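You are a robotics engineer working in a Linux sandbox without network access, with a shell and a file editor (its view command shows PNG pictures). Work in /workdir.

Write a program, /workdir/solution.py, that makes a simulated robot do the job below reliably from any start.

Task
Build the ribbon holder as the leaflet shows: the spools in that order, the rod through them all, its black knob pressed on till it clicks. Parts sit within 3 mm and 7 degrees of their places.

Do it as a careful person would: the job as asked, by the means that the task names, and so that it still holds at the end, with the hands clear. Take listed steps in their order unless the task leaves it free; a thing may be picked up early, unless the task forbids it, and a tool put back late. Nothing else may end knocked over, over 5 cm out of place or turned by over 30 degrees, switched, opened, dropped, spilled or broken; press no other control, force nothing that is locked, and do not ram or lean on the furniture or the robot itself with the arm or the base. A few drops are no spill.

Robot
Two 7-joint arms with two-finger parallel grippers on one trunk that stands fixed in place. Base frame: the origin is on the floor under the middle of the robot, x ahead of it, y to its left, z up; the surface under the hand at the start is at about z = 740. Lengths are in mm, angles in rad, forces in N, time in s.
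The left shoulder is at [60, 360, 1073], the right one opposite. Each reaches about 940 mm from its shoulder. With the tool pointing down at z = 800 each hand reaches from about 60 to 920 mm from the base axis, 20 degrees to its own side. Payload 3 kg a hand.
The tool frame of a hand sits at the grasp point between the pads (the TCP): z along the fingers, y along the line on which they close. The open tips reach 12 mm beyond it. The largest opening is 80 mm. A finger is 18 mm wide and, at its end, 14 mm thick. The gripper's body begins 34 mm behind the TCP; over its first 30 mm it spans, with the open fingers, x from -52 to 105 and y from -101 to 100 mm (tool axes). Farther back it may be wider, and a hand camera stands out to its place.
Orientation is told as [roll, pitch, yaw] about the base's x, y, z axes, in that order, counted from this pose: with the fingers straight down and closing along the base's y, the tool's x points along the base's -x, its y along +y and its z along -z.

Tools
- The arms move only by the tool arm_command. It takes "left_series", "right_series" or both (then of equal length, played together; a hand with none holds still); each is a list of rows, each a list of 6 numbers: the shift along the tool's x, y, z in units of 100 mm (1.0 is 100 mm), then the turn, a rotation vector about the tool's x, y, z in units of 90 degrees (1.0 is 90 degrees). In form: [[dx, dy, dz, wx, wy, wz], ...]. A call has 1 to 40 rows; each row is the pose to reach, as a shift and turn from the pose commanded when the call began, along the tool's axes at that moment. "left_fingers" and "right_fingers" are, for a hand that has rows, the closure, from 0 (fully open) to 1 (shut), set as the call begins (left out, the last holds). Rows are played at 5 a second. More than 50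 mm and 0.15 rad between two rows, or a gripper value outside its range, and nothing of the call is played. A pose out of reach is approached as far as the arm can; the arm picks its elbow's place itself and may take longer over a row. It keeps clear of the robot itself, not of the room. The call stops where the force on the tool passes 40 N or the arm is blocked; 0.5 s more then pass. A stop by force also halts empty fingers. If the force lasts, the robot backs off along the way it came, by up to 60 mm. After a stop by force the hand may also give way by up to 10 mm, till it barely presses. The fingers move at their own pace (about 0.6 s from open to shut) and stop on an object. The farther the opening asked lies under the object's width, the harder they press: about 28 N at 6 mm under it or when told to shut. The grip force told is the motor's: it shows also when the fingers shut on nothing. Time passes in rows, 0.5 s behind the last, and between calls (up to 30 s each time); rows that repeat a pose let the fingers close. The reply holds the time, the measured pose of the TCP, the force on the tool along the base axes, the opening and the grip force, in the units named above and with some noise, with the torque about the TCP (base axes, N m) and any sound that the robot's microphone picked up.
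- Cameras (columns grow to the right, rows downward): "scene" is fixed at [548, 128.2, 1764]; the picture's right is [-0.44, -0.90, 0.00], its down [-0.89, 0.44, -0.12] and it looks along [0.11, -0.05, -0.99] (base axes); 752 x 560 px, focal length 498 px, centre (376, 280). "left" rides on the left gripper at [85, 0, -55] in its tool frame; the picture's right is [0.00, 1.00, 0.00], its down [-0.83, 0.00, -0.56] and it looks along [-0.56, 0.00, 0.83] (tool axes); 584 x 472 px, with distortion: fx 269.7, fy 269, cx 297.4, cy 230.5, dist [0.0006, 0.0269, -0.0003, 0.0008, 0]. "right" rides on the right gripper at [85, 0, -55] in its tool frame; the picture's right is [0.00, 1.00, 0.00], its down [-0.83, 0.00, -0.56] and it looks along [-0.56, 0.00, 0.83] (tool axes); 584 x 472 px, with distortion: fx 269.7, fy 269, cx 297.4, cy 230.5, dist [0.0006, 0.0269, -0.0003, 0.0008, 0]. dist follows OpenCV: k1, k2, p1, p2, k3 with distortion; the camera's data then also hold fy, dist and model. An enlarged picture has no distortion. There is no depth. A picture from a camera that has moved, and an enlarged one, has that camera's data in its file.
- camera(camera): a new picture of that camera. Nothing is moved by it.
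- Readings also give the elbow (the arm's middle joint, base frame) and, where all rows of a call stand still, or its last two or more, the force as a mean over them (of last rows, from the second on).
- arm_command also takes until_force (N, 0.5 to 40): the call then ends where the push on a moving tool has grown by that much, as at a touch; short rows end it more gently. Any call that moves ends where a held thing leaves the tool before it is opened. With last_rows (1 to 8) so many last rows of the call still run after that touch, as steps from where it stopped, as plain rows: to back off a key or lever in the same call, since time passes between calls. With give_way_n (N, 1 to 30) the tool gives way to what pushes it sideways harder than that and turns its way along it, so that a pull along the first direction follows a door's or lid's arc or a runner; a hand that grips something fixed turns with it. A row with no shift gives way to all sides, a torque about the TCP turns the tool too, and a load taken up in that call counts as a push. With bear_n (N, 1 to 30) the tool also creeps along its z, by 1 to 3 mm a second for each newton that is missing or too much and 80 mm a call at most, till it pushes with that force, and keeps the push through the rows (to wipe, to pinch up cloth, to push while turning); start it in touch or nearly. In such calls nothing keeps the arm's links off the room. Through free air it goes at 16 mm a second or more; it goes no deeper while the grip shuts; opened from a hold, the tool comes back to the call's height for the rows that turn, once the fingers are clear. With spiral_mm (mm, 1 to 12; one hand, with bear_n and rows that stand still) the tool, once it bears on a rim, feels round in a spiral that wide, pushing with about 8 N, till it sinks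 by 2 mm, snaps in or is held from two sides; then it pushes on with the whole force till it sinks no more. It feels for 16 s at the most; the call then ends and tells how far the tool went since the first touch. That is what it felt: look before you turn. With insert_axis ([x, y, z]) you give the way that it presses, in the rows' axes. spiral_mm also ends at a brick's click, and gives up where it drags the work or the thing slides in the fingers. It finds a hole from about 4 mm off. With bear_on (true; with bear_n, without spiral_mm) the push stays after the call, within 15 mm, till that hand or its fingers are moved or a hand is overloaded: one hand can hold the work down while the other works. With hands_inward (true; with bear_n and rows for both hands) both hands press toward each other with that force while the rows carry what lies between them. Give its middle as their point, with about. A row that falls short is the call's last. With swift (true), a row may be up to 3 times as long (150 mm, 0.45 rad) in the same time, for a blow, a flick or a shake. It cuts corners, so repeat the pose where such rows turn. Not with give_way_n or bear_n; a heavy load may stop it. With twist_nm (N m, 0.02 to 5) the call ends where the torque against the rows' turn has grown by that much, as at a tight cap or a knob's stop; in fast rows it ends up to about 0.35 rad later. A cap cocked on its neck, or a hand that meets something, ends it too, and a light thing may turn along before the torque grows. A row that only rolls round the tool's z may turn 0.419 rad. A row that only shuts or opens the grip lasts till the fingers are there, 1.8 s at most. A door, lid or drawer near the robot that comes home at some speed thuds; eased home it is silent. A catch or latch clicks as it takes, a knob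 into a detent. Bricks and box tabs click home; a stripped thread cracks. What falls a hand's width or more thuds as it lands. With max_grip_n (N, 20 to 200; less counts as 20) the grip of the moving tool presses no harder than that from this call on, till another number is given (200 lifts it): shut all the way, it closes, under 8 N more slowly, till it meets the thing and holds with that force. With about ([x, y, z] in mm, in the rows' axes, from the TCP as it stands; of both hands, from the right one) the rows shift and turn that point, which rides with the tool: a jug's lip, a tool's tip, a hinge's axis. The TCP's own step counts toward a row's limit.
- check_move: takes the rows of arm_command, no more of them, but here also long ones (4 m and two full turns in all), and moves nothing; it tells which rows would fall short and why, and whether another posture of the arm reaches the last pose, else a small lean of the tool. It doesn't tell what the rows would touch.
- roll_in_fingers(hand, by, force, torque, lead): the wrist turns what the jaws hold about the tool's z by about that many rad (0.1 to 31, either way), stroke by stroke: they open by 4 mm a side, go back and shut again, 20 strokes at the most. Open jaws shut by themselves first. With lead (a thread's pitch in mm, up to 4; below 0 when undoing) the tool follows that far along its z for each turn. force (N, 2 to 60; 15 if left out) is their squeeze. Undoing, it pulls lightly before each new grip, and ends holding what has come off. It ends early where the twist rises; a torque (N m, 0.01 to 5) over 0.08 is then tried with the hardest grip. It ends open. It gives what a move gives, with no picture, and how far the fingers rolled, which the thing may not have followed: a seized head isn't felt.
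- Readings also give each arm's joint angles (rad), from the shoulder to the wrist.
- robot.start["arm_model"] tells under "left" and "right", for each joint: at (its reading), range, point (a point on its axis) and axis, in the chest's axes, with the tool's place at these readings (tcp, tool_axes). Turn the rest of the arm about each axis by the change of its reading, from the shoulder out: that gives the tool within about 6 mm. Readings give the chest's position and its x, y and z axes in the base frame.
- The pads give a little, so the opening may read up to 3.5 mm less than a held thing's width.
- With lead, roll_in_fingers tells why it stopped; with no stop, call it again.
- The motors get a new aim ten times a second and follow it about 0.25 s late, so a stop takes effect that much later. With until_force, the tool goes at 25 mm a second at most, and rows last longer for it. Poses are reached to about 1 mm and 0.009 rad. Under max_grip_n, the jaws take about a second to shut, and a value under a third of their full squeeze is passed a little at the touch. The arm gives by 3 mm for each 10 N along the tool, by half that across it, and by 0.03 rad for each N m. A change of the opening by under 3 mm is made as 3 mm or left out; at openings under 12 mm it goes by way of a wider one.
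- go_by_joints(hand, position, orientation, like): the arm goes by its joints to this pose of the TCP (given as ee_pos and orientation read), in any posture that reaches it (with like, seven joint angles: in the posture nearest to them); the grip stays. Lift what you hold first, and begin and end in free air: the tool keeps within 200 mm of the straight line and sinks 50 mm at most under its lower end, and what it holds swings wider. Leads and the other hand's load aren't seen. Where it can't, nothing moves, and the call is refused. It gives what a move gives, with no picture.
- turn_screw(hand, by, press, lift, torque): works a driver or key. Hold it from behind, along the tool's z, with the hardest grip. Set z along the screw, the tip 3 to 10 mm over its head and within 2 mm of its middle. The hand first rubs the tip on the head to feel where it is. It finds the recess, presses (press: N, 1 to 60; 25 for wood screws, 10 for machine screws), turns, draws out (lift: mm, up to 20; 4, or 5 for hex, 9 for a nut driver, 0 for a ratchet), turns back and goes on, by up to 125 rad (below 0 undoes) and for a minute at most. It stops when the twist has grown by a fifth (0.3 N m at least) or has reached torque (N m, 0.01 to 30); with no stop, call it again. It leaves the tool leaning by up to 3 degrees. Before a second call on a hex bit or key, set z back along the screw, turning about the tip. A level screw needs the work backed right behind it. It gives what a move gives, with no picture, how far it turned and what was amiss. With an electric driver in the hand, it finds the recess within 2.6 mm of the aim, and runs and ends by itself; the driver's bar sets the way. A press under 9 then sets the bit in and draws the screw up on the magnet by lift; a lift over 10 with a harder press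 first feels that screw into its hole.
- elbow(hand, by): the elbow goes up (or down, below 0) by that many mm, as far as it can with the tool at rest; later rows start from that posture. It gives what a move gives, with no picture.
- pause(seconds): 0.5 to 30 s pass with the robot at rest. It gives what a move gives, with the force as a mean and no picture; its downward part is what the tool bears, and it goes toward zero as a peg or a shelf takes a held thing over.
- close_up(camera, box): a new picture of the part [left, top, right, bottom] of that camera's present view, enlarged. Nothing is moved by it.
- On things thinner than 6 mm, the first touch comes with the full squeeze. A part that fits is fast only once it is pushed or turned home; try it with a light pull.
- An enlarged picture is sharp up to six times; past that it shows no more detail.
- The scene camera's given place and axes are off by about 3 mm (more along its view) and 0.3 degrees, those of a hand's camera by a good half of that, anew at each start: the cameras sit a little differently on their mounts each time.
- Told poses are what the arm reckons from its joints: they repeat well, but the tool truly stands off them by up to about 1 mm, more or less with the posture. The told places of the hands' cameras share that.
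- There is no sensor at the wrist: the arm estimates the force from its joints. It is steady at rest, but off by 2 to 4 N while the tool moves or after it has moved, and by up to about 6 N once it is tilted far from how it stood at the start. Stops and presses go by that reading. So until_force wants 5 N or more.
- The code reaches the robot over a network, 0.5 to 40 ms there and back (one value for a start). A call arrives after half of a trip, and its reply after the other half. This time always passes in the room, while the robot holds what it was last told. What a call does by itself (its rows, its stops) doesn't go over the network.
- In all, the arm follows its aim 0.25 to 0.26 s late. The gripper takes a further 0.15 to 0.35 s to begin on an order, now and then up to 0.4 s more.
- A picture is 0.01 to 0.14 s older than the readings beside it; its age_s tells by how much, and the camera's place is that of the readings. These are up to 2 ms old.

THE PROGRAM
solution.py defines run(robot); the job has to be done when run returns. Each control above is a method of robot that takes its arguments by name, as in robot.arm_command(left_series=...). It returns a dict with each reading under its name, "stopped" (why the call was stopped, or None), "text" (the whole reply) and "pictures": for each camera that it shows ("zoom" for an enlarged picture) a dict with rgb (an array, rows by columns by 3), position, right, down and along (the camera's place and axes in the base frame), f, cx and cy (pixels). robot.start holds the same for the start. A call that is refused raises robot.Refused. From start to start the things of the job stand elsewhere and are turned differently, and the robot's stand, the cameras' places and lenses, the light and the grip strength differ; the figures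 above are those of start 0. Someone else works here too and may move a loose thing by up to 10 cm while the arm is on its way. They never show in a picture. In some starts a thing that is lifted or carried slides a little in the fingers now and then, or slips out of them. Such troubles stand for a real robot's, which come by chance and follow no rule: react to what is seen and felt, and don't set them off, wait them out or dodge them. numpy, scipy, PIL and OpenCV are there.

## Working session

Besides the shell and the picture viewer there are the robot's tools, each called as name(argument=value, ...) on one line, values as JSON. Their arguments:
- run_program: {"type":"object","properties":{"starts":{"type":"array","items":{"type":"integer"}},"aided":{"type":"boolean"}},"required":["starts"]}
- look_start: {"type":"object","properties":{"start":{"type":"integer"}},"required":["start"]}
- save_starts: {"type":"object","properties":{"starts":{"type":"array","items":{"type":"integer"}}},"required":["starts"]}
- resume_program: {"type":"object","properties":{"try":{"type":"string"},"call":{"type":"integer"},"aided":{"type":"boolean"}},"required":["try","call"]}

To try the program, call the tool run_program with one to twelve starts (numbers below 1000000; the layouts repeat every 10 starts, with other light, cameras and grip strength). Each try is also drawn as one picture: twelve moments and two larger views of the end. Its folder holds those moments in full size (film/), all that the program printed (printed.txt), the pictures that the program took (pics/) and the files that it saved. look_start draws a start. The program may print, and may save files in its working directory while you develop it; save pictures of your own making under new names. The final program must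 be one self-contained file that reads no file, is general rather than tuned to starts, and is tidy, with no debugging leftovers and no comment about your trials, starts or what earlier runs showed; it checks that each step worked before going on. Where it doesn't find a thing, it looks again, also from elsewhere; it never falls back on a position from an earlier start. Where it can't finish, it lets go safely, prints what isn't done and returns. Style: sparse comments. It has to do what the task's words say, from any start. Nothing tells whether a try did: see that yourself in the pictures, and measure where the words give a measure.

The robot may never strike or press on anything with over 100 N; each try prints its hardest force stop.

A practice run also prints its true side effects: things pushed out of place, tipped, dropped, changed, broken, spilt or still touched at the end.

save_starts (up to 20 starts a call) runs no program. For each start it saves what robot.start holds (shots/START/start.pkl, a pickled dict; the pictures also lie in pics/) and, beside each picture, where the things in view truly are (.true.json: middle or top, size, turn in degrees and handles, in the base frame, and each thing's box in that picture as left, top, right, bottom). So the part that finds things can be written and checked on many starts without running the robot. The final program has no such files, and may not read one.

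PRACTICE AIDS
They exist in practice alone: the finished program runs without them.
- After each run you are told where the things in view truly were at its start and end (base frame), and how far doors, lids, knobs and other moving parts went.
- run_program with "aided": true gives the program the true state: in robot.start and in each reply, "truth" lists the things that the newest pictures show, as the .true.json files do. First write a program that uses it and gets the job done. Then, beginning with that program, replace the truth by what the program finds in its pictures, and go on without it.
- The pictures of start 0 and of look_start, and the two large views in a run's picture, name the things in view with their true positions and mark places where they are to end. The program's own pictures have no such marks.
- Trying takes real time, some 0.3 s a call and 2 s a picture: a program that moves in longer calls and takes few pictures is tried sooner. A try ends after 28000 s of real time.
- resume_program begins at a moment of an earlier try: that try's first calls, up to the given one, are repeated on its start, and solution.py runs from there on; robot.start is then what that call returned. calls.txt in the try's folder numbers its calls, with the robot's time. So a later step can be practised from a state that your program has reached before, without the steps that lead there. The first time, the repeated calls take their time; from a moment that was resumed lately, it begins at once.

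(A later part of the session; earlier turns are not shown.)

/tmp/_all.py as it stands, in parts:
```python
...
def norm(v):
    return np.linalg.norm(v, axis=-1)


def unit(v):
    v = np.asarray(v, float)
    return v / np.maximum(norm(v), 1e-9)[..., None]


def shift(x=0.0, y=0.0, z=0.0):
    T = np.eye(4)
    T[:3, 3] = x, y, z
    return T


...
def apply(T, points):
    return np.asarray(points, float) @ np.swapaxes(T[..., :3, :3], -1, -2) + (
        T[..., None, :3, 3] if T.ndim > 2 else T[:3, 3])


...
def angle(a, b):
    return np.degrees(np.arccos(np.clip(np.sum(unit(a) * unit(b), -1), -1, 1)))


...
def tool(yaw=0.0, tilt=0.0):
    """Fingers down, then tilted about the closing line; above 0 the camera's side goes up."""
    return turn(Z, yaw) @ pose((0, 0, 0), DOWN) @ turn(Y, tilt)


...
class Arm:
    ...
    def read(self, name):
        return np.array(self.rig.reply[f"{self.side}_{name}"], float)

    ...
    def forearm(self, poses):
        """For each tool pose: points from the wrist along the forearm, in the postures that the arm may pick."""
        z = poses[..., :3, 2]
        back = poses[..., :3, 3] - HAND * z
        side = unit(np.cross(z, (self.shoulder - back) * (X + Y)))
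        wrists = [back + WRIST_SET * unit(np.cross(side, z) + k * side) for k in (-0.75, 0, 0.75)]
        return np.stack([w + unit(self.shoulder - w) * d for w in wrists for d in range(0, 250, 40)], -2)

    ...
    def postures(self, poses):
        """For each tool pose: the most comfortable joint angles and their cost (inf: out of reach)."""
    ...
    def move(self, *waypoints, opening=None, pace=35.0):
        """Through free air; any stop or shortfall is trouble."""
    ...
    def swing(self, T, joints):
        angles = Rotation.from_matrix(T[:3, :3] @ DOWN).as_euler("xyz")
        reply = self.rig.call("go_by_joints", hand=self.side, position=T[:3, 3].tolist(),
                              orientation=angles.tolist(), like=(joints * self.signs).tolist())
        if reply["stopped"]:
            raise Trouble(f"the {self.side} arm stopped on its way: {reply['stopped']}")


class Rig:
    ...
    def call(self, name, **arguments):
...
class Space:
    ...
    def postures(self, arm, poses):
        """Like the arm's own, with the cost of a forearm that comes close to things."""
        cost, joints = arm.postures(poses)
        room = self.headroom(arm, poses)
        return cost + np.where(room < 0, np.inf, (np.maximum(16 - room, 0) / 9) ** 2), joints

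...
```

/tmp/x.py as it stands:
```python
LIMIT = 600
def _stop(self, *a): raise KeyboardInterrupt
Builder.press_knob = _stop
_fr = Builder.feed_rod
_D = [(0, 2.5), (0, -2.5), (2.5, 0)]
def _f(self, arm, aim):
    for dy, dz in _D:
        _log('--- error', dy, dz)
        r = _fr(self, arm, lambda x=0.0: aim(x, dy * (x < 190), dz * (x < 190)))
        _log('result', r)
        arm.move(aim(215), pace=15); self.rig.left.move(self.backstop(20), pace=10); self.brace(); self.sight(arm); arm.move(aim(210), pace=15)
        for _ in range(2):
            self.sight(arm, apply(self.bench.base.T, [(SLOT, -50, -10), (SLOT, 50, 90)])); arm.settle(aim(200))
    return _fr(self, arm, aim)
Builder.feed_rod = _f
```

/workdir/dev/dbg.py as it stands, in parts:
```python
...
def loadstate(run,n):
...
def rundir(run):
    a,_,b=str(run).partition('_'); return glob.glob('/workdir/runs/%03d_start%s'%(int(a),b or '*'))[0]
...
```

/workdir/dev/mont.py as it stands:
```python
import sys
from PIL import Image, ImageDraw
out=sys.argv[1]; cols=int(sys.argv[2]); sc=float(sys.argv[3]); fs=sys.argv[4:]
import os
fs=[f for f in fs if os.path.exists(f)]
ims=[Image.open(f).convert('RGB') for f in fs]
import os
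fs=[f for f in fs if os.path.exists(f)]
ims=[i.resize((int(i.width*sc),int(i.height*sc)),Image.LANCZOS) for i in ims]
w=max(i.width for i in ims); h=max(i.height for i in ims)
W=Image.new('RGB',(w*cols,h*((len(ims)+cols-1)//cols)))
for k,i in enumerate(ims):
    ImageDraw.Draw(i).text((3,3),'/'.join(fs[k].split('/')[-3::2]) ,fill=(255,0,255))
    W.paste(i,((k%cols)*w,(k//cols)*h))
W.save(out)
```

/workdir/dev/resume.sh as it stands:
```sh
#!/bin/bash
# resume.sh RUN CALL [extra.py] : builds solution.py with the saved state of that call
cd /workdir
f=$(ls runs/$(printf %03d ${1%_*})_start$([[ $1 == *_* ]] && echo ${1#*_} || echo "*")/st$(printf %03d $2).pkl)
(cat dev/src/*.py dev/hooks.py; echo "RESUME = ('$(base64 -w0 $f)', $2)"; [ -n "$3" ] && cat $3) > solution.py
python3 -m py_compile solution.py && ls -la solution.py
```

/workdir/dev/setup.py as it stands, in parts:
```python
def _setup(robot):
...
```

```bash
cd /workdir && cat dev/setup.py; cat > /tmp/x1.py <<'EOF'
def run(robot):
    B,b,rig=_setup(robot)
    a=rig.left
    def show(t): print(t,np.round(a.joints,2),a.read('elbow'),a.T[:3,3])
    np.set_printoptions(precision=2)
    show('start')
    r=rig.call('elbow',hand='left',by=300); show('elbow'); print(r['text'][:150])
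    T=shift(795,257,846)@tool(-90,10)
    a.move(T); show('out')
    a.move(a.home); show('home')
    rig.call('elbow',hand='left',by=-120); show('elbow down')
    a.move(T); show('out')
    a.move(a.home); show('home')
    r=rig.call('elbow',hand='left',by=300); show('elbow')
    r=rig.call('elbow',hand='left',by=300); show('elbow')
    a.move(shift(764,27,850)@tool(90,10)); show('out')
    a.move(a.home); show('home')
    try:
        a.swing(a.home,a.postures(a.home[None])[1][0]); show('swing')
    except Trouble as e: print(e)
EOF
cat dev/setup.py /tmp/x1.py > /tmp/x.py; dev/resume.sh 37_135 285 /tmp/x.py
cat > /tmp/t7.py <<'EOF'
exec(open('dev/dbg.py').read())
B,b,rig=loadstate('37_135',285)
rows=[]
for s in range(130,140):
    D=np.loadtxt(f'runs/037_start{s}/postures.txt')
    for d in D:
        arm=rig.left if d[1]>0 else rig.right
        T=np.vstack([d[2:14].reshape(3,4),[0,0,0,1]]); q=d[14:21]
        tl=np.degrees(np.arccos(-T[2,2]))
        if tl<30 or T[2,3]>850: continue
        w=apply(T,(88*np.cos(q[6]),-88*np.sin(q[6]),-207)); back=apply(T,(0,0,-207))
        W=arm.forearm(T[None])[0][::7]
        c,qq=arm.postures(T[None]); w2=apply(T,(88*np.cos(qq[0,6]),-88*np.sin(qq[0,6]),-207))
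        hz=angle(T[:3,2]*(X+Y),(back-arm.shoulder)*(X+Y))
        rows.append((s,d[0],d[1],tl,hz,norm(back-arm.shoulder),q[5],w[2]-back[2],W[:,2].min()-back[2],w2[2]-back[2],c[0],np.degrees(q[6]-qq[0,6]),np.degrees(np.arcsin(unit(d[21:24]-w)[2]))))
R=np.array(rows); np.save('/tmp/R.npy',R)
np.set_printoptions(precision=1,suppress=True,linewidth=150,threshold=100000)
seen=set()
for r in R[np.argsort(R[:,7])]:
    key=(round(r[3]/10),round(r[4]/25),round(r[5]/60))
    if key not in seen: seen.add(key); print(r)
EOF
python3 /tmp/t7.py | head -60
```

```text
def _setup(robot):
    import gzip, base64
    st = _pk.loads(gzip.decompress(base64.b64decode(RESUME[0])))
    class R: start = st['start']
    rig = Rig(R); rig.robot = robot; rig.reply.update(robot.start); b = Bench(rig); B = Builder(rig, b)
    for p, (T, built, place) in zip(b.boards + b.parts, st['parts']): p.T, p.built, p.place = T, built, place
    b.top, b.clutter, b.ground, B.site = st['top'], st['clutter'], st['ground'], st['site']
    b.cradles, b.seen = st.get('cradles'), st.get('seen', st['top'].copy())
    for a, (m, w) in zip(rig.arms, st['arms']): a.mount, a.white = m, w
    rig.scene_T, rig.scene_white = st['scene']; _S['start'] = st['start']; _S['n'] = RESUME[1]
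    return B, b, rig
-rw-r--r-- 1 agent agent 2771607 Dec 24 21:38 solution.py
[134.   52.   -1.   52.    0.9 709.3  -0.2 -61.9 -69.3 -28.5   5.1 -38.8  36.2]
[138.  104.    1.   44.4  30.  721.1   0.2 -60.  -61.5  -6.5   0.8 289.   25.6]
[135.   56.    1.   35.4  24.8 672.5   0.1 -48.5 -50.6 -11.4   0.5  59.2  37.5]
[130.   61.    1.   36.2   2.4 766.2   0.4 -47.8 -51.8 -51.5   3.1 -15.6  22.2]
[138.  304.    1.   35.9  49.6 684.9   0.5 -46.4 -48.9   3.5   0.5  67.9  25.8]
[130.  170.    1.   35.4  39.6 547.8  -0.  -45.6 -50.4  15.9   1.1 -81.8  48.4]
[ 134.    45.    -1.    31.9    2.2  778.     0.5  -44.5  -46.5   46.5    inf -162.9   18.2]
[137.   79.   -1.   30.5   0.2 745.7   0.5 -40.4 -44.6 -43.7   0.2  13.3  21.9]
[132.  337.    1.   38.   51.4 577.8   0.  -39.7 -50.6  26.    0.4 -75.8  44.1]
[137.  172.   -1.   46.6  65.9 636.3   0.4 -38.8 -51.7  31.7   0.2  67.   26.7]
[136.  256.    1.   32.   48.9 751.1   0.7 -38.2 -44.7 -11.1   0.1  41.3  18.1]
[133.  264.    1.   36.2  20.8 767.3   0.4 -37.8 -50.9 -39.    2.2  -2.   23.6]
[130.  171.    1.   50.1  76.6 570.2   0.4 -29.5 -48.2  47.    0.3 -70.   27.4]
[137.   73.   -1.   30.3  28.3 746.3   0.6 -23.6 -44.2 -28.8   0.1   8.4  22.4]
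[135.   57.    1.   38.4  66.9 745.7   0.7 -23.2 -45.    4.6   0.3  30.   20.7]
[137.   75.   -1.   30.   29.3 755.9   0.6 -22.  -43.9 -26.9   0.2   7.7  25.4]
[131.  185.   -1.   50.7  90.1 579.7   0.6 -17.4 -40.8  48.9   0.2  60.8  23.9]
[138.  121.    1.   46.   58.6 672.7   0.3 -13.  -54.7  23.7   0.2 -33.9  32.6]
[133.  104.    1.   42.8  87.6 727.6   0.8  -8.1 -37.3  25.3   0.1 -32.8  21.3]
[137.  370.    1.   35.8  75.7 761.2   0.8  -5.5 -38.6   5.6   0.4  12.4  21.7]
[136.   68.    1.   50.3  41.2 710.9   0.2  -1.3 -64.7  12.4   0.4 -11.6  28.1]
[130.   70.    1.   35.6  52.6 717.7   0.6  -0.  -47.8  -0.5   0.2  -0.5  29.7]
[139.   51.   -1.   39.9  32.6 629.9   0.2   4.8 -56.4   8.1   0.9  -3.3  37.9]
[138.  152.   -1.   43.7  93.5 755.4   0.9   8.8 -34.3  32.7   0.2 -24.3  24.7]
[133.   77.    1.   58.9 103.2 749.    1.1  10.9 -37.6  45.2   0.1 -28.5  16.5]
[133.   81.    1.   58.9 103.3 750.8   1.1  11.3 -37.6  44.8   0.1 -27.8  16.7]
[136.   98.   -1.   46.3  91.7 706.6   0.8  16.6 -37.1  33.2   0.1  16.3  29.3]
[136.  299.    1.   32.   78.1 561.4   1.1  30.2 -34.1  20.4   0.1  14.4  35.8]
[133.  231.    1.   45.1 102.5 750.2   1.1  31.1 -29.2  34.9   0.1  -4.1  28.9]
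[134.  386.    1.   33.8  79.8 588.    1.   31.8 -34.8  23.3   0.1  12.1  39.1]
[131.  175.   -1.   40.1  82.6 689.3   1.2  32.  -38.3  26.8   0.2   6.1  28.3]
[138.  354.    1.   55.7  73.4 742.9   1.3  32.5 -52.6  30.    0.2   2.2  21.4]
[138.  349.    1.   54.2  72.9 750.4   1.3  32.8 -52.2  31.3   0.2   1.3  23.6]
[134.  378.    1.   34.3 106.6 737.4   1.4  34.1 -19.4  26.1   0.   11.7  21.3]
[138.  351.    1.   55.4  73.1 754.2   1.3  34.6 -52.7  33.6   0.2   0.9  24.6]
[134.  726.   -1.   48.1  32.4 549.2   0.5  36.  -65.1  38.9   0.7  -3.   40.4]
[130.   93.   -1.   40.  102.9 578.1   0.8  39.1 -25.6  43.3   0.1  -6.2  45.4]
[131.  323.    1.   44.9  68.9 626.4   0.7  39.3 -49.1  36.6   0.3   3.1  43.6]
[132.  277.    1.   45.2  51.6 587.3   0.2  39.9 -57.1  41.5   0.5  -2.   41.4]
[133.   69.    1.   32.2 160.3 740.8   1.5  41.2  23.6  44.5   0.  -10.1  23.4]
[136.   58.    1.   40.1 135.7 756.    1.5  42.1   1.2  46.8   0.    7.6  21.4]
[136.  307.    1.   39.2  98.1 655.9   1.5  42.7 -28.3  32.4   0.1  14.5  27.7]
[136.  282.    1.   31.6 174.4 713.9   1.4  44.8  33.4  45.7   0.   21.   28.8]
[132.  133.   -1.   43.8  84.  549.3   0.8  45.  -40.1  42.    0.2  -4.   47.2]
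[133.   67.    1.   35.7 160.8 748.7   1.6  45.3  25.6  48.9   0.  -10.4  19.4]
[134.  546.    1.   41.9 129.  726.8   1.5  48.7  -5.9  43.8   0.    7.7  26.1]
[136.  326.    1.   59.2  53.2 584.1   1.1  49.2 -64.   60.    0.5 -12.   38.5]
[135.  176.   -1.   65.3  83.7 592.6   0.6  53.3 -50.9  63.9   0.3  11.2  37.2]
[131.  396.    1.   61.9  72.8 615.4   1.3  57.3 -55.   57.9   0.5  -0.7  39.7]
[134.  411.    1.   48.8 129.6 746.7   1.7  58.7  -9.5  52.1   0.   10.5  23.5]
```

resume_program(try="037_start135", call=285)

```text
start 135: the program ran to its end; ended at 378 s after 11 calls; force stops 0; side effects: none; picture: runs/038_start135/film.png
truly, at the start (base frame, mm): ribbon holder base middle [783.0, -45.0, 751.0], turned 48.0 degrees; satin ribbon spool middle [795.0, 148.0, 771.0], turned 38.0 degrees; satin ribbon spool middle [705.0, 231.0, 771.0], turned 38.0 degrees; satin ribbon spool middle [795.0, 258.0, 771.0], turned 38.0 degrees; satin ribbon spool middle [705.0, 175.0, 771.0], turned 38.0 degrees; satin ribbon spool middle [795.0, 203.0, 771.0], turned 38.0 degrees; end panel middle [608.0, -25.0, 746.0], turned 131.0 degrees; end panel middle [757.0, -229.0, 754.0], turned -14.0 degrees; spool rod middle [769.0, -379.0, 764.0], turned -90.0 degrees; top rail middle [741.0, -309.0, 754.0], turned 0.0 degrees; rod knob middle [645.0, -196.0, 758.0], turned 44.0 degrees; holder parts board middle [768.0, -304.0, 752.0], turned -90.0 degrees; reel board middle [750.0, 203.0, 747.0], turned -90.0 degrees; yellow t-shirt middle [772.0, -573.0, 762.0], its own corners (two of the hem, then the upper outer ends) [[721.0, -580.0, 745.0], [740.0, -571.0, 742.0], [810.0, -630.0, 741.0], [688.0, -495.0, 741.0]], the middle of its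 top edge [820.0, -529.0, 742.0], 22% lying open
truly, at the end (base frame, mm): ribbon holder base middle [633.0, -21.0, 751.0], turned -90.0 degrees; satin ribbon spool middle [633.0, 37.0, 778.0], turned 0.0 degrees; satin ribbon spool middle [633.0, 8.0, 778.0], turned -6.0 degrees; satin ribbon spool middle [796.0, 258.0, 771.0], turned -174.0 degrees; satin ribbon spool middle [705.0, 175.0, 771.0], turned 0.0 degrees; satin ribbon spool middle [796.0, 203.0, 771.0], turned 1.0 degrees; end panel middle [633.0, 63.0, 796.0], turned 90.0 degrees; end panel middle [633.0, -105.0, 796.0], turned 90.0 degrees; spool rod middle [769.0, -379.0, 764.0], turned -90.0 degrees; top rail middle [756.0, -118.0, 746.0], turned 30.0 degrees; rod knob middle [610.0, 186.0, 750.0], turned 89.0 degrees
start [-1.05 -1.39  1.13  2.71  1.1   1.58 -0.66] [ -27.   661.2 1164.1] [390.3 430.2 999.8]
elbow [-0.06 -0.59  0.28  2.82  0.2   0.9   0.06] [ -50.2  388.8 1379.2] [ 389.8  430.3 1000. ]
time_s: 348.6
left_ee_pos: [389.8, 430.3, 1000.0]
left_orientation: [0.002, -0.004, -0.002]
left_wrist_force: [-0.3, -0.1, 1.1]
left_wrist_torque: [0.
out [-0.22  0.9   0.06  1.28  0.14  1.    1.31] [ 352.8  299.9 1204.1] [794.5 257.2 844.4]
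home [-0.06 -0.59  0.28  2.81  0.19  0.91  0.06] [ -48.   388.9 1380. ] [ 391.5  429.7 1000.8]
elbow down [-0.87 -1.07  1.04  2.74  0.91  1.3  -0.51] [ -52.1  603.  1260.1] [ 391.5  429.8 1000.4]
out [-2.68 -1.26  2.02  1.22  1.26  1.38  0.92] [ 372.9  431.9 1134.1] [794.6 256.3 845.7]
home [-0.85 -1.06  1.03  2.74  0.9   1.29 -0.5 ] [ -55.2  598.  1265.1] [ 390.2  430.5 1000.4]
elbow [-0.04 -0.59  0.27  2.81  0.19  0.91  0.06] [ -48.2  385.9 1380. ] [ 390.4  430.3 1001. ]
elbow [-0.04 -0.59  0.27  2.82  0.19  0.91  0.06] [ -49.   387.2 1380. ] [ 390.3  430.5 1000.9]
out [-0.45  0.97  0.05  1.15 -0.26  0.96 -1.85] [ 339.1  230.9 1182.9] [764.6  27.2 851.8]
home [-0.02 -0.59  0.25  2.82  0.17  0.9   0.08] [ -48.   383.  1380.1] [389.2 430.2 998.2]
swing [ 0.04 -0.58  0.18  2.82  0.13  0.9   0.11] [ -46.   371.1 1382. ] [389.9 429.9 999.8]
```

```bash
cd /workdir && f(){ sed 's/  */ /g' runs/037_start$1/log.txt | awk -v a=$2 -v b=$3 '$1>=a && $1<=b' | grep -v "check .* True" | cut -c1-${4:-140}; echo; }; f 134 37 100 | grep -v noreach; awk '$1>=40 && $1<=86{printf "%d %d  %d %d %d | %.2f %.2f %.2f %.2f %.2f %.2f %.2f | %d %d %d\n", $1,$2,$6,$10,$14, $15,$16,$17,$18,$19,$20,$21,$22,$23,$24}' runs/037_start134/postures.txt; for s in 130 131 132 133 136 137 138 139; do echo "-- $s"; grep "TROUBLE\|STOP\|HIDDEN\|thud\|CRASH\|base#\|squeeze 30" runs/037_start$s/log.txt | grep -v "it sank" | sed 's/  */ /g' | cut -c1-120; done
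```

```text
 37 look base 0.93 [630.4 0.4 750.8] moved [-0. 0.3 0.2] [ 0. -0. -0.1]
 37 == lower second panel wall 149
 37 gather
 37 restage knob 
 43 look knob 0.83 [897.6 -99.1 750. ] moved [-2.1 -0.5 -0. ] [-0. -0. -0.]
 45 feel right free short [ 0.1 -0.4 -1.3] F [ 0.6 -0.4 -0.2]
 47 picked knob right c5.5 [894.8 -99.9 755.4] y-164.9 t31.9 -> [799.5 60.5 755.4] y-149.9 t31.9 w21.0
 50 grip#7 0.81 [799.9 60.9 778.1] moved [-2.2 -1.1 -0.8] [-14.8 25.8 -0.1]
 51 STOP stopped in row 4 (right hand): the arm was blocked (forearm on something outside); the com
 51 TROUBLE in restage the right arm stopped on its way: stopped in row 4 (right hand): the arm was blocked (forearm on something outside); 
 51 == clear_hands wall 215
 53 put_away right
 56 grip 0.84 [744.3 50.3 781.5] moved [-0. -0. -0.1] [-0.1 0. 0. ]
 58 feel right hit short [-0.3 0.4 9.1] F [ 0.4 -1.1 1.4]
 62 look knob 0.92 [743.7 44.2 751. ] moved [ 0. -6.2 -5.1] [ -3.7 179.7 0. ]
 67 base 0.89 [631.9 0.7 753.2] moved [1.5 0.3 2.2] [-0. -0. 0.1]
 68 == lower second panel wall 268
 68 gather
 68 restage knob 
 68 drag knob
 73 feel right hit short [1.4 0.2 7. ] F [0.5 1.1 1.5]
 73 touch right -2.0
 74 stroke [734.2 47. 771.5] y-174.2 t20.0 [742.2 66.3 771.5] y-174.2 t20.0 end [ 0.9 -2.1 1. ] [-0.2 -0.3 -0.2]
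 79 look knob 0.94 [753.1 60.9 751. ] moved [-0.2 -6.5 0. ] [ 0. -0. 1.3]
 79 restage knob 
 79 drag knob
 83 feel right hit short [0.3 0. 7.7] F [ 0. -1.3 0.1]
 83 touch right -1.3
 84 STOP stopped in row 5 (right hand): the force on the tool passed its limit at 40 N (the reading
 84 stroke [740.9 55.3 772.3] y-173.8 t20.1 [740.9 34.5 772.3] y-173.8 t20.1 end [-0.4 18.9 -0.5] [ 0.3 -0.5 -0. ]
 88 look knob 0.94 [753.7 54.9 751. ] moved [ 0.6 19. 0. ] [-0. 0. -1.6]
 88 restage knob 
 88 drag knob
 96 feel left hit short [-0.8 -0.3 6.6] F [ 4.2 -1.1 0.6]
 96 touch left -2.4
 97 stroke [741.4 55.5 772.3] y156.2 t19.8 [741.4 34.7 772.3] y156.2 t19.8 end [2.2 2.3 0.5] [ 0.2 -0.4 0.2]

40 -1  849 -81 842 | 0.21 1.10 0.27 1.06 -0.85 0.74 -1.93 | 366 -270 1144
41 -1  896 -99 826 | 0.03 1.30 0.48 0.92 -0.85 0.42 -2.69 | 383 -313 1086
44 -1  894 -99 802 | 0.05 1.38 0.51 0.82 -0.81 0.52 -2.77 | 381 -303 1064
45 -1  894 -100 755 | 0.11 1.54 0.52 0.61 -0.77 0.53 -2.84 | 372 -285 1008
46 -1  895 -100 755 | 0.11 1.54 0.52 0.61 -0.77 0.53 -2.84 | 372 -286 1009
47 -1  894 -100 776 | 0.07 1.46 0.51 0.73 -0.79 0.51 -2.80 | 378 -296 1038
49 -1  799 60 784 | 0.18 1.31 0.54 1.02 -0.93 0.43 -2.70 | 371 -261 1084
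51 -1  800 61 778 | 0.51 1.30 -0.09 1.12 -0.44 -0.21 -2.67 | 349 -208 1078
52 -1  801 61 779 | 0.50 1.31 -0.09 1.11 -0.44 -0.21 -2.67 | 349 -209 1077
53 -1  800 60 797 | 0.50 1.25 -0.08 1.17 -0.46 -0.20 -2.66 | 348 -210 1095
55 -1  744 45 785 | 0.51 1.10 -0.06 1.14 0.73 0.79 -1.57 | 341 -208 1142
57 -1  744 44 767 | 0.51 1.14 -0.05 1.11 0.73 0.77 -1.58 | 343 -208 1129
58 -1  743 45 759 | 0.50 1.16 -0.05 1.11 0.73 0.77 -1.58 | 344 -208 1124
59 -1  743 45 759 | 0.51 1.15 -0.05 1.11 0.72 0.76 -1.58 | 343 -207 1126
60 -1  743 45 829 | 0.51 1.00 -0.06 1.21 0.69 0.81 -1.54 | 332 -211 1172
63 -1  743 44 870 | 0.51 0.93 -0.07 1.24 0.67 0.85 -1.51 | 325 -217 1196
65 -1  390 -429 998 | 0.18 -0.61 -0.41 2.81 -0.29 0.92 0.02 | -52 -414 1375
70 -1  681 -24 998 | 0.68 0.47 -0.16 1.68 -0.22 0.83 -2.11 | 236 -236 1318
71 -1  731 43 843 | 0.60 0.88 -0.06 1.42 -0.22 0.53 -2.49 | 306 -195 1210
72 -1  730 42 798 | 0.59 0.97 -0.06 1.39 -0.24 0.48 -2.48 | 317 -190 1183
73 -1  732 43 771 | 0.59 1.03 -0.06 1.35 -0.25 0.46 -2.47 | 323 -189 1163
74 -1  743 64 772 | 0.61 1.11 -0.05 1.20 -0.24 0.54 -2.46 | 325 -182 1140
75 -1  741 65 833 | 0.59 0.97 -0.03 1.28 -0.25 0.59 -2.48 | 316 -190 1183
76 -1  742 64 844 | 0.59 0.95 -0.03 1.29 -0.26 0.60 -2.48 | 314 -191 1188
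77 -1  742 64 844 | 0.59 0.95 -0.03 1.29 -0.26 0.60 -2.47 | 315 -191 1188
81 -1  741 58 843 | 0.58 0.94 -0.02 1.32 -0.25 0.58 -2.48 | 315 -195 1194
82 -1  739 59 798 | 0.58 1.03 -0.02 1.28 -0.27 0.54 -2.48 | 323 -190 1166
83 -1  740 59 772 | 0.58 1.09 -0.02 1.24 -0.28 0.51 -2.46 | 328 -188 1147
84 -1  740 53 771 | 0.57 1.07 -0.02 1.28 -0.28 0.48 -2.45 | 328 -191 1151
85 -1  740 52 842 | 0.55 0.93 0.01 1.35 -0.29 0.55 -2.47 | 317 -201 1197
86 -1  740 53 842 | 0.55 0.93 0.01 1.35 -0.29 0.55 -2.47 | 317 -201 1197
-- 130
 29 TROUBLE in pick the fingers did not close on the base
 34 TROUBLE in see_base the base is not where it was
-- 131
163 STOP stopped in row 5 (right hand): the held thing left the tool; the commanded pose is now the
163 TROUBLE in lower the right arm stopped on its way: stopped in row 5 (right hand): the held thing left the tool; the 
164 TROUBLE the first panel slipped out of the fingers
409 STOP stopped in row 4 (right hand): the held thing left the tool; the commanded pose is now the
409 TROUBLE in lower the right arm stopped on its way: stopped in row 4 (right hand): the held thing left the tool; the 
410 TROUBLE the top rail slipped out of the fingers
-- 132
 27 TROUBLE in pick the fingers met something above the base
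 33 base#10 0.67 [ 748.5 -111.6 750.9] moved [ -7.7 -33.8 -0.1] [-0. -0. -0.9]
346 base#7 0.91 [687.5 -64.4 750.5] moved [-2.9 4.8 -0.5] [-0. -0. -0.9]
-- 133
 87 HIDDEN
-- 136
273 TROUBLE in press_knob the knob has turned in the fingers
-- 137
124 TROUBLE in call go_by_joints was refused: it found no way there; nothing moved
-- 138
 29 STOP stopped in row 2 (right hand): the held thing left the tool; the commanded pose is now the
 29 TROUBLE in pick the right arm stopped on its way: stopped in row 2 (right hand): the held thing left the tool; the c
 30 TROUBLE the first panel slipped out of the fingers
262 STOP stopped in row 4 (left hand): the held thing left the tool; the commanded pose is now the 
262 TROUBLE in lower the left arm stopped on its way: stopped in row 4 (left hand): the held thing left the tool; the co
263 TROUBLE the pink spool slipped out of the fingers
304 STOP stopped in row 10 (left hand): the arm was blocked (forearm on something outside); the com
304 TROUBLE in feel the left arm was blocked
-- 139
```

```bash
cd /workdir && f(){ sed 's/  */ /g' runs/037_start$1/log.txt | awk -v a=$2 -v b=$3 '$1>=a && $1<=b' | grep -v "check .* True" | cut -c1-${4:-140}; echo; }; f 138 262 345 | grep -v noreach;  awk '$1>=290 && $1<=306{printf "%d %d  %d %d %d | %.2f %.2f %.2f %.2f %.2f %.2f %.2f | %d %d %d\n", $1,$2,$6,$10,$14, $15,$16,$17,$18,$19,$20,$21,$22,$23,$24}' runs/037_start138/postures.txt; f 136 248 300 | grep -v noreach; f 133 80 92; f 132 22 42; python3 dev/mont.py /tmp/a.png 3 1 runs/037_start134/f043.jpg runs/037_start134/f050.jpg runs/037_start134/f056.jpg runs/037_start136/f273.jpg runs/037_start133/f087.jpg runs/037_start132/f033.jpg
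```

```text
262 STOP stopped in row 4 (left hand): the held thing left the tool; the commanded pose is now the 
262 TROUBLE in lower the left arm stopped on its way: stopped in row 4 (left hand): the held thing left the tool; the commanded pose is now 
262 == clear_hands wall 644
263 TROUBLE the pink spool slipped out of the fingers
267 base 0.98 [629.5 -58.1 750.3] moved [ 0.7 0.1 -0.7] [-0. -0. -0.1]
267 search pink spool
269 find pink spool [792.9 170.5 766.8] [0. 0. 1.]
270 == lower pink spool wall 666
270 restage pink spool 
302 look pink 0.97 [793.5 171.1 765.1] moved [ 0.6 0.6 -1.7] [-0.1 0.2 -0.2]
304 STOP stopped in row 10 (left hand): the arm was blocked (forearm on something outside); the com
304 TROUBLE in feel the left arm was blocked
304 == clear_hands wall 732
309 base 0.98 [629.6 -58.1 750.3] moved [ 0. -0. -0.7] [ 0. -0. -0.]
310 == lower pink spool wall 749
310 restage pink spool 
343 look pink 0.98 [793.5 170.8 765.5] moved [ 0. -0.3 0.4] [ 0. 0.2 -2.7]
345 feel left free short [-0.6 1.2 -1.2] F [-1. 1.5 -1.9]

301 1  791 170 848 | 1.96 -1.32 -2.04 1.57 -0.98 0.53 -0.48 | 248 95 1116
303 1  791 170 823 | 1.98 -1.35 -2.07 1.55 -1.00 0.50 -0.48 | 252 98 1104
304 1  795 166 794 | 2.01 -1.40 -2.11 1.50 -1.03 0.46 -0.49 | 260 101 1087
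305 1  795 167 868 | 1.96 -1.29 -2.02 1.57 -0.99 0.54 -0.46 | 245 96 1127
248 feel right free short [-0.5 -3.3 1. ] F [ 1.9 -6.2 -1. ]
248 touch right -4.1
251 base 0.94 [699.5 -69.5 751.3] moved [0.3 2.2 0.3] [-0.1 -0.1 0.1]
251 == press_knob wall 652
258 look knob 0.87 [ 664.7 -203.1 750. ] moved [ 0.7 0.9 -0. ] [-0. -0. 0.]
260 feel left free short [ 0.2 0.1 -0.7] F [-0.2 -0.3 1.2]
262 picked knob left c3.9 [ 661.9 -203.1 756. ] y-0.1 t-32.0 -> [662.8 30.6 780.9] y110.1 t58.1 w21.2
265 grip 0.90 [656.7 49.3 807.2] moved [-0. 0.1 -0. ] [ 0.1 0.1 -0. ]
265 base 0.91 [699.3 -69.7 751.1] moved [-0.2 -0.3 0.1] [-0.1 -0.1 0. ]
268 feel right free short [-0.3 -0.9 0.3] F [ 2.3 -4.1 -1.5]
269 grip#2 0.92 [656. 49.7 812.1] moved [-0.3 0.7 4.6] [-0.1 -0. 0. ]
269 base 0.95 [699.3 -69.5 751.1] moved [-0. 0.2 0.1] [-0.2 -0.1 0. ]
271 feel left hit short [-0.1 0.5 10.6] F [ 1. 1.2 -0.9]
271 touch left 2.6
273 grip 0.87 [658.1 43.7 777.6] moved [-0. 0.2 -0.1] [0.4 0.1 0. ]
273 base 0.95 [698.9 -68.8 750.9] moved [-0.4 0.7 -0.1] [-0.2 -0.1 -0.1]
273 TROUBLE in press_knob the knob has turned in the fingers
273 == clear_hands wall 736
276 put_away left
280 grip 0.86 [646. 285.7 780.2] moved [ 0. -0.2 -0.1] [ 0. -0.2 0. ]
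282 feel left hit short [0.6 0.3 4.7] F [1.1 3. 0.2]
286 look knob 0.91 [645.7 286.3 750. ] moved [-0.9 -0. -0.7] [ 0.2 0.2 -179.6]
295 base 0.98 [699.1 -69.7 749.4] moved [ 0.2 -0.9 -1.6] [ 0. -0. 0.3]
296 == press_knob wall 836

 83 feel left free short [ 0.4 -0.4 7.1] F [ 0.1 1.4 16.3]
 84 grip 0.81 [729.4 96.1 795.3] moved [-0. 0.2 0.2] [ 0.3 0. -0. ]
 87 HIDDEN
 87 points 68
 87 == lower first panel wall 253
 91 look panel 0.90 [614.7 426.7 745.3] moved [0.2 0.9 0.3] [-0. -0. 0.]

 25 look base 0.94 [756.2 -77.8 749.7] moved [ 0.7 0. -0.5] [-0.2 0.2 -0.1]
 27 feel right hit short [-0.5 0.1 9.9] F [0.2 1.3 0.3]
 27 TROUBLE in pick the fingers met something above the base
 27 == clear_hands wall 111
 33 base#10 0.67 [ 748.5 -111.6 750.9] moved [ -7.7 -33.8 -0.1] [-0. -0. -0.9]
 34 == lay_base wall 137
 38 look base 0.67 [ 748.9 -112.3 747.7] moved [ 0.4 -0.7 -3.2] [-0.5 -0.3 -0. ]
 39 find base [ 737. -137.7 749.8] [-0.4 -0.9 0. ]
 39 look base 0.94 [ 736.9 -138. 749.2] moved [-0.2 -0.3 -0.6] [-0. 0. -0.]
 41 feel right free short [-0.8 0. -0.3] F [-0.1 0.5 0. ]
```

View /tmp/a.png

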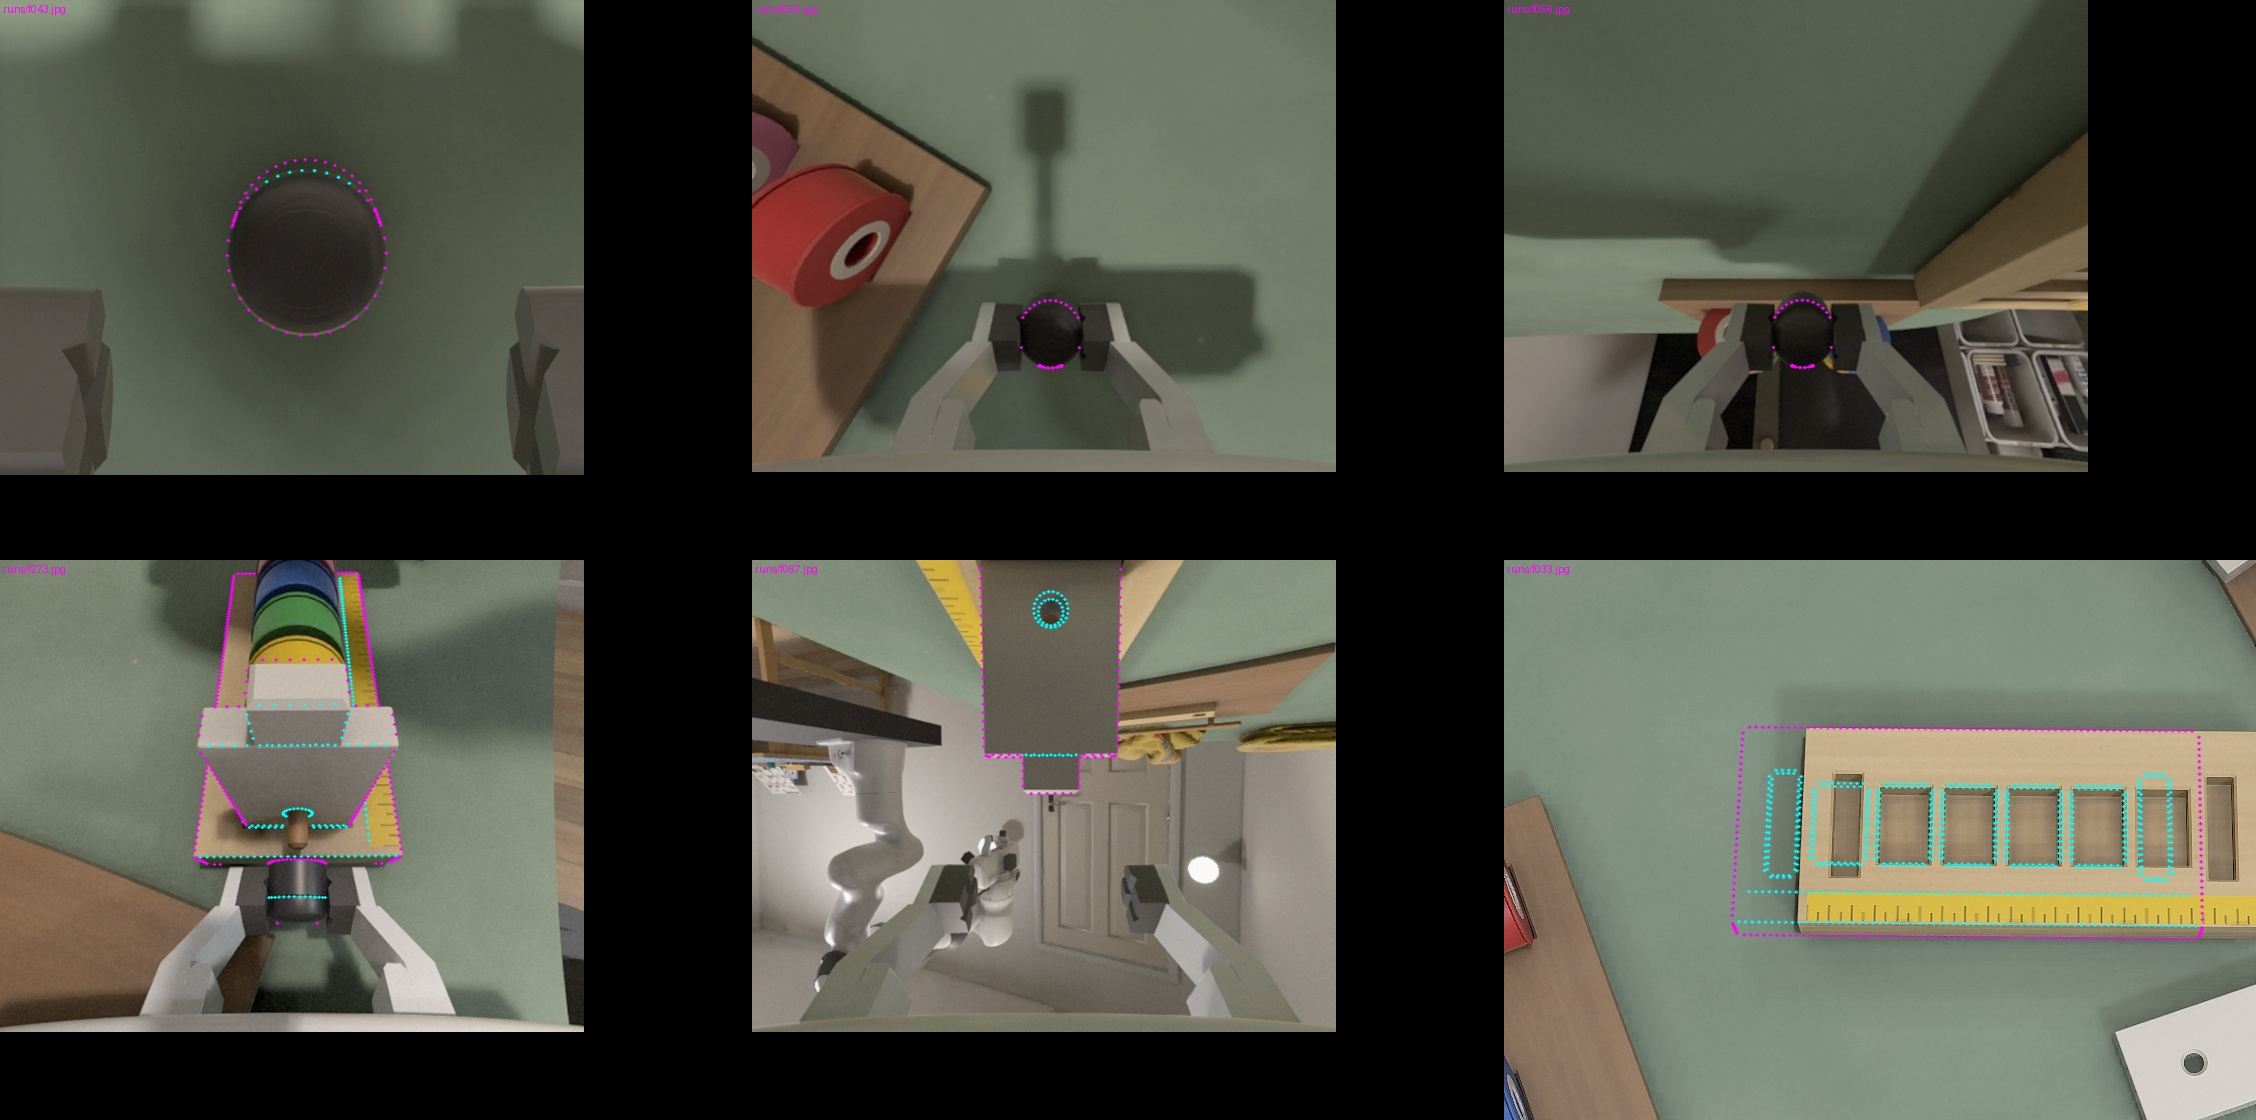

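```bash
cd /workdir && cat > /tmp/t7.py <<'EOF'
exec(open('dev/dbg.py').read())
B,b,rig=loadstate('37_135',285)
rows=[]
for s in range(130,140):
    D=np.loadtxt(f'runs/037_start{s}/postures.txt')
    for d in D:
        arm=rig.left if d[1]>0 else rig.right
        T=np.vstack([d[2:14].reshape(3,4),[0,0,0,1]]); q=d[14:21]
        tl=np.degrees(np.arccos(-T[2,2]))
        if tl<25 or T[2,3]>850: continue
        w=apply(T,(88*np.cos(q[6]),-88*np.sin(q[6]),-207))
        c,qq=arm.postures(T[None])
        if not np.isfinite(c[0]): continue
        w2=min(apply(T,(88*np.cos(qq[0,6]+k),-88*np.sin(qq[0,6]+k),-207))[2] for k in(-.75,0,.75))
        rows.append((s,d[0],d[1],tl,q[5],qq[0,5],w[2]-w2,np.degrees(q[6]-qq[0,6]),w[2]))
R=np.array(rows)
np.set_printoptions(precision=2,suppress=True,linewidth=150,threshold=100000)
print(len(R)); print(R[np.argsort(R[:,6])][:40:2])
EOF
python3 /tmp/t7.py
cat > /tmp/t8.py <<'EOF'
exec(open('dev/dbg.py').read())
import re
from multiprocessing import Pool
def nums(s): return [np.array([float(x) for x in m.split()]) for m in re.findall(r'\[([^\]]*)\]',s)]
def job(run):
    out=[]
    sts=sorted(int(f[-7:-4]) for f in glob.glob(rundir(run)+'/st*.pkl'))
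    L=open(rundir(run)+'/log.txt').read().split('\n'); name=None
    for i,l in enumerate(L):
        w=l.split()
        if len(w)>3 and w[1]=='picked':
            side='left' if ' left ' in l else 'right'; name=l.split('picked ')[1].split(' '+side)[0]
            tilt=float(re.findall(r't(-?[\d.]+)',l.split('->')[0])[-1]); pickz=nums(l)[0]; K=lastlook
        if len(w)>3 and w[1]=='look': lastlook=nums(l)[0]
        if len(w)>3 and w[1].startswith('grip') and name=='knob' and ('#' in w[1] or float(w[2])<0.8):
            out.append((run,int(w[0]),w[1],w[2],np.round(nums(l)[1],1),np.round(nums(l)[2]),tilt))
    return out
for r in ['32_%d'%s for s in range(110,120)]+['36_%d'%s for s in range(120,130)]+['37_%d'%s for s in range(130,140)]:
    for o in job(r): print(*o)
EOF
python3 /tmp/t8.py
```

```text
577
[[130.   180.     1.    51.28   0.32   0.75 -35.42 -73.17 903.11]
 [130.   179.     1.    51.16   0.32   0.77 -35.25 -73.06 903.51]
 [130.   176.     1.    51.22   0.33   0.76 -34.35 -72.37 917.68]
 [130.   177.     1.    50.71   0.32   0.65 -32.36 -70.94 917.96]
 [130.   171.     1.    50.08   0.36   0.73 -30.83 -70.02 945.43]
 [137.   175.    -1.    46.53   0.36   0.63 -25.61  68.11 919.28]
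 [137.   174.    -1.    46.41   0.36   0.58 -24.28  67.19 932.45]
 [137.   170.    -1.    47.5    0.36   0.58 -24.21  66.62 934.79]
 [131.   192.    -1.    51.1    0.58   0.89 -23.73  62.95 925.69]
 [137.   178.    -1.    46.43   0.38   0.59 -23.1   65.7  920.84]
 [137.   336.    -1.    26.22  -0.14   0.41 -22.85  99.28 920.46]
 [131.   188.    -1.    51.11   0.59   0.88 -22.62  62.04 940.35]
 [131.   190.    -1.    50.99   0.58   0.83 -21.45  61.06 926.99]
 [137.   337.    -1.    26.19  -0.11   0.5  -20.26  95.27 940.  ]
 [137.   332.    -1.    26.3    0.     0.36 -15.66  86.67 990.37]
 [138.   109.     1.    44.18   0.21   0.44 -14.1  289.97 865.78]
 [138.   304.     1.    35.89   0.46   0.43 -13.84  67.89 916.  ]
 [138.   107.     1.    44.18   0.21   0.4  -13.57 291.8  846.38]
 [135.   128.    -1.    47.67   0.29   0.57 -13.53  55.62 945.67]
 [139.   131.     1.    43.89   0.19   0.39 -13.41 292.09 848.1 ]]
32_112 280 grip 0.71 [ 0.2 -3.3  0.1] [-2. -0.  0.] -1.2
32_114 247 grip 0.79 [-1.3 -0.2 -0.1] [ 0. 11. -0.] 36.1
32_114 303 grip 0.78 [2.8 1.7 6.9] [ 4. -6.  0.] -27.9
32_114 356 grip 0.73 [-0.  -0.   0.2] [-0.  1. -0.] -28.1
32_114 394 grip 0.77 [ 0.2  4.5 -2. ] [ 1. -0.  0.] -27.9
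32_114 410 grip 0.71 [-0.1  0.1  0.4] [-0.  1.  0.] -27.9
32_115 328 grip 0.74 [ 0.5  2.4 -1.1] [ 8. -1.  0.] -32.2
32_115 373 grip 0.78 [ 0.5  2.8 -1.1] [10. -1.  0.] -31.9
32_115 380 grip 0.78 [-0.5  0.2  0.9] [4. 6. 0.] -31.9
32_115 416 grip 0.74 [-0.6 -2.9  1.2] [ 0. -0. -0.] -32.0
32_116 255 grip 0.75 [-0.3  0.4 -0.2] [1. 0. 0.] -31.7
32_118 641 grip 0.73 [-1.1  2.3 -2.7] [-1. -1.  0.] -11.8
32_118 675 grip 0.79 [ 0.6  0.6 -0.2] [-1.  1. -0.] 24.0
36_120 416 grip#3 0.93 [ 0.  -0.4 -4.9] [1. 0. 0.] -27.9
36_120 469 grip#3 0.91 [ 0.  -1.5 -4.3] [0. 0. 0.] -27.8
36_121 426 grip#3 0.91 [ 0.  -0.3 -4.7] [ 1. -0. -0.] -32.0
36_124 307 grip#3 0.91 [-0.  -1.2 -4.5] [-0. -0. -0.] -27.9
36_126 304 grip#5 0.82 [-0.  -0.5  1.5] [-11.  -4.   0.] 52.2
36_128 386 grip#3 0.93 [ 0.  -0.5 -4.7] [ 1. -0. -0.] -28.1
36_129 304 grip#3 0.87 [-0.  -1.3 -4.3] [ 1. -0. -0.] -27.8
37_130 66 grip#3 0.82 [-1.5 -1.1 -4.6] [ 0. -0. -0.] 36.2
37_130 344 grip#3 0.93 [ 0.2 -1.2 -4.5] [ 0.  0. -0.] -28.4
37_131 379 grip#3 0.93 [-0.1 -1.  -4.5] [ 1.  0. -0.] -27.6
37_132 338 grip#5 0.86 [ 0.1 -0.5  0.7] [-11.  -4.   0.] 52.1
37_133 268 grip#1 0.92 [-0.9 -2.3 -6.1] [-0.  0. -0.] -36.2
37_134 50 grip#7 0.81 [-2.2 -1.1 -0.8] [-15.  26.  -0.] 31.9
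37_134 395 grip#5 0.83 [ 0.   2.9 -1.5] [14. -0.  0.] 33.7
37_134 412 grip#3 0.95 [ 5.2  9.1 -7.4] [ 2. -1. -0.] 33.7
37_135 69 grip#1 0.85 [ 2.9  4.8 -3.6] [-0. -0.  0.] -24.0
37_136 269 grip#2 0.92 [-0.3  0.7  4.6] [-0. -0.  0.] -32.0
37_136 317 grip#3 0.91 [-0.  -0.3 -4.9] [ 0.  0. -0.] -32.0
37_137 383 grip 0.77 [ 0.  -0.6  0.2] [0. 0. 0.] -36.1
37_138 466 grip#3 0.89 [-0.1 -1.5 -4.3] [ 0.  0. -0.] -28.3
37_138 474 grip#3 0.87 [ 0.  -0.6 -4.8] [ 0. -0.  0.] -28.3
```

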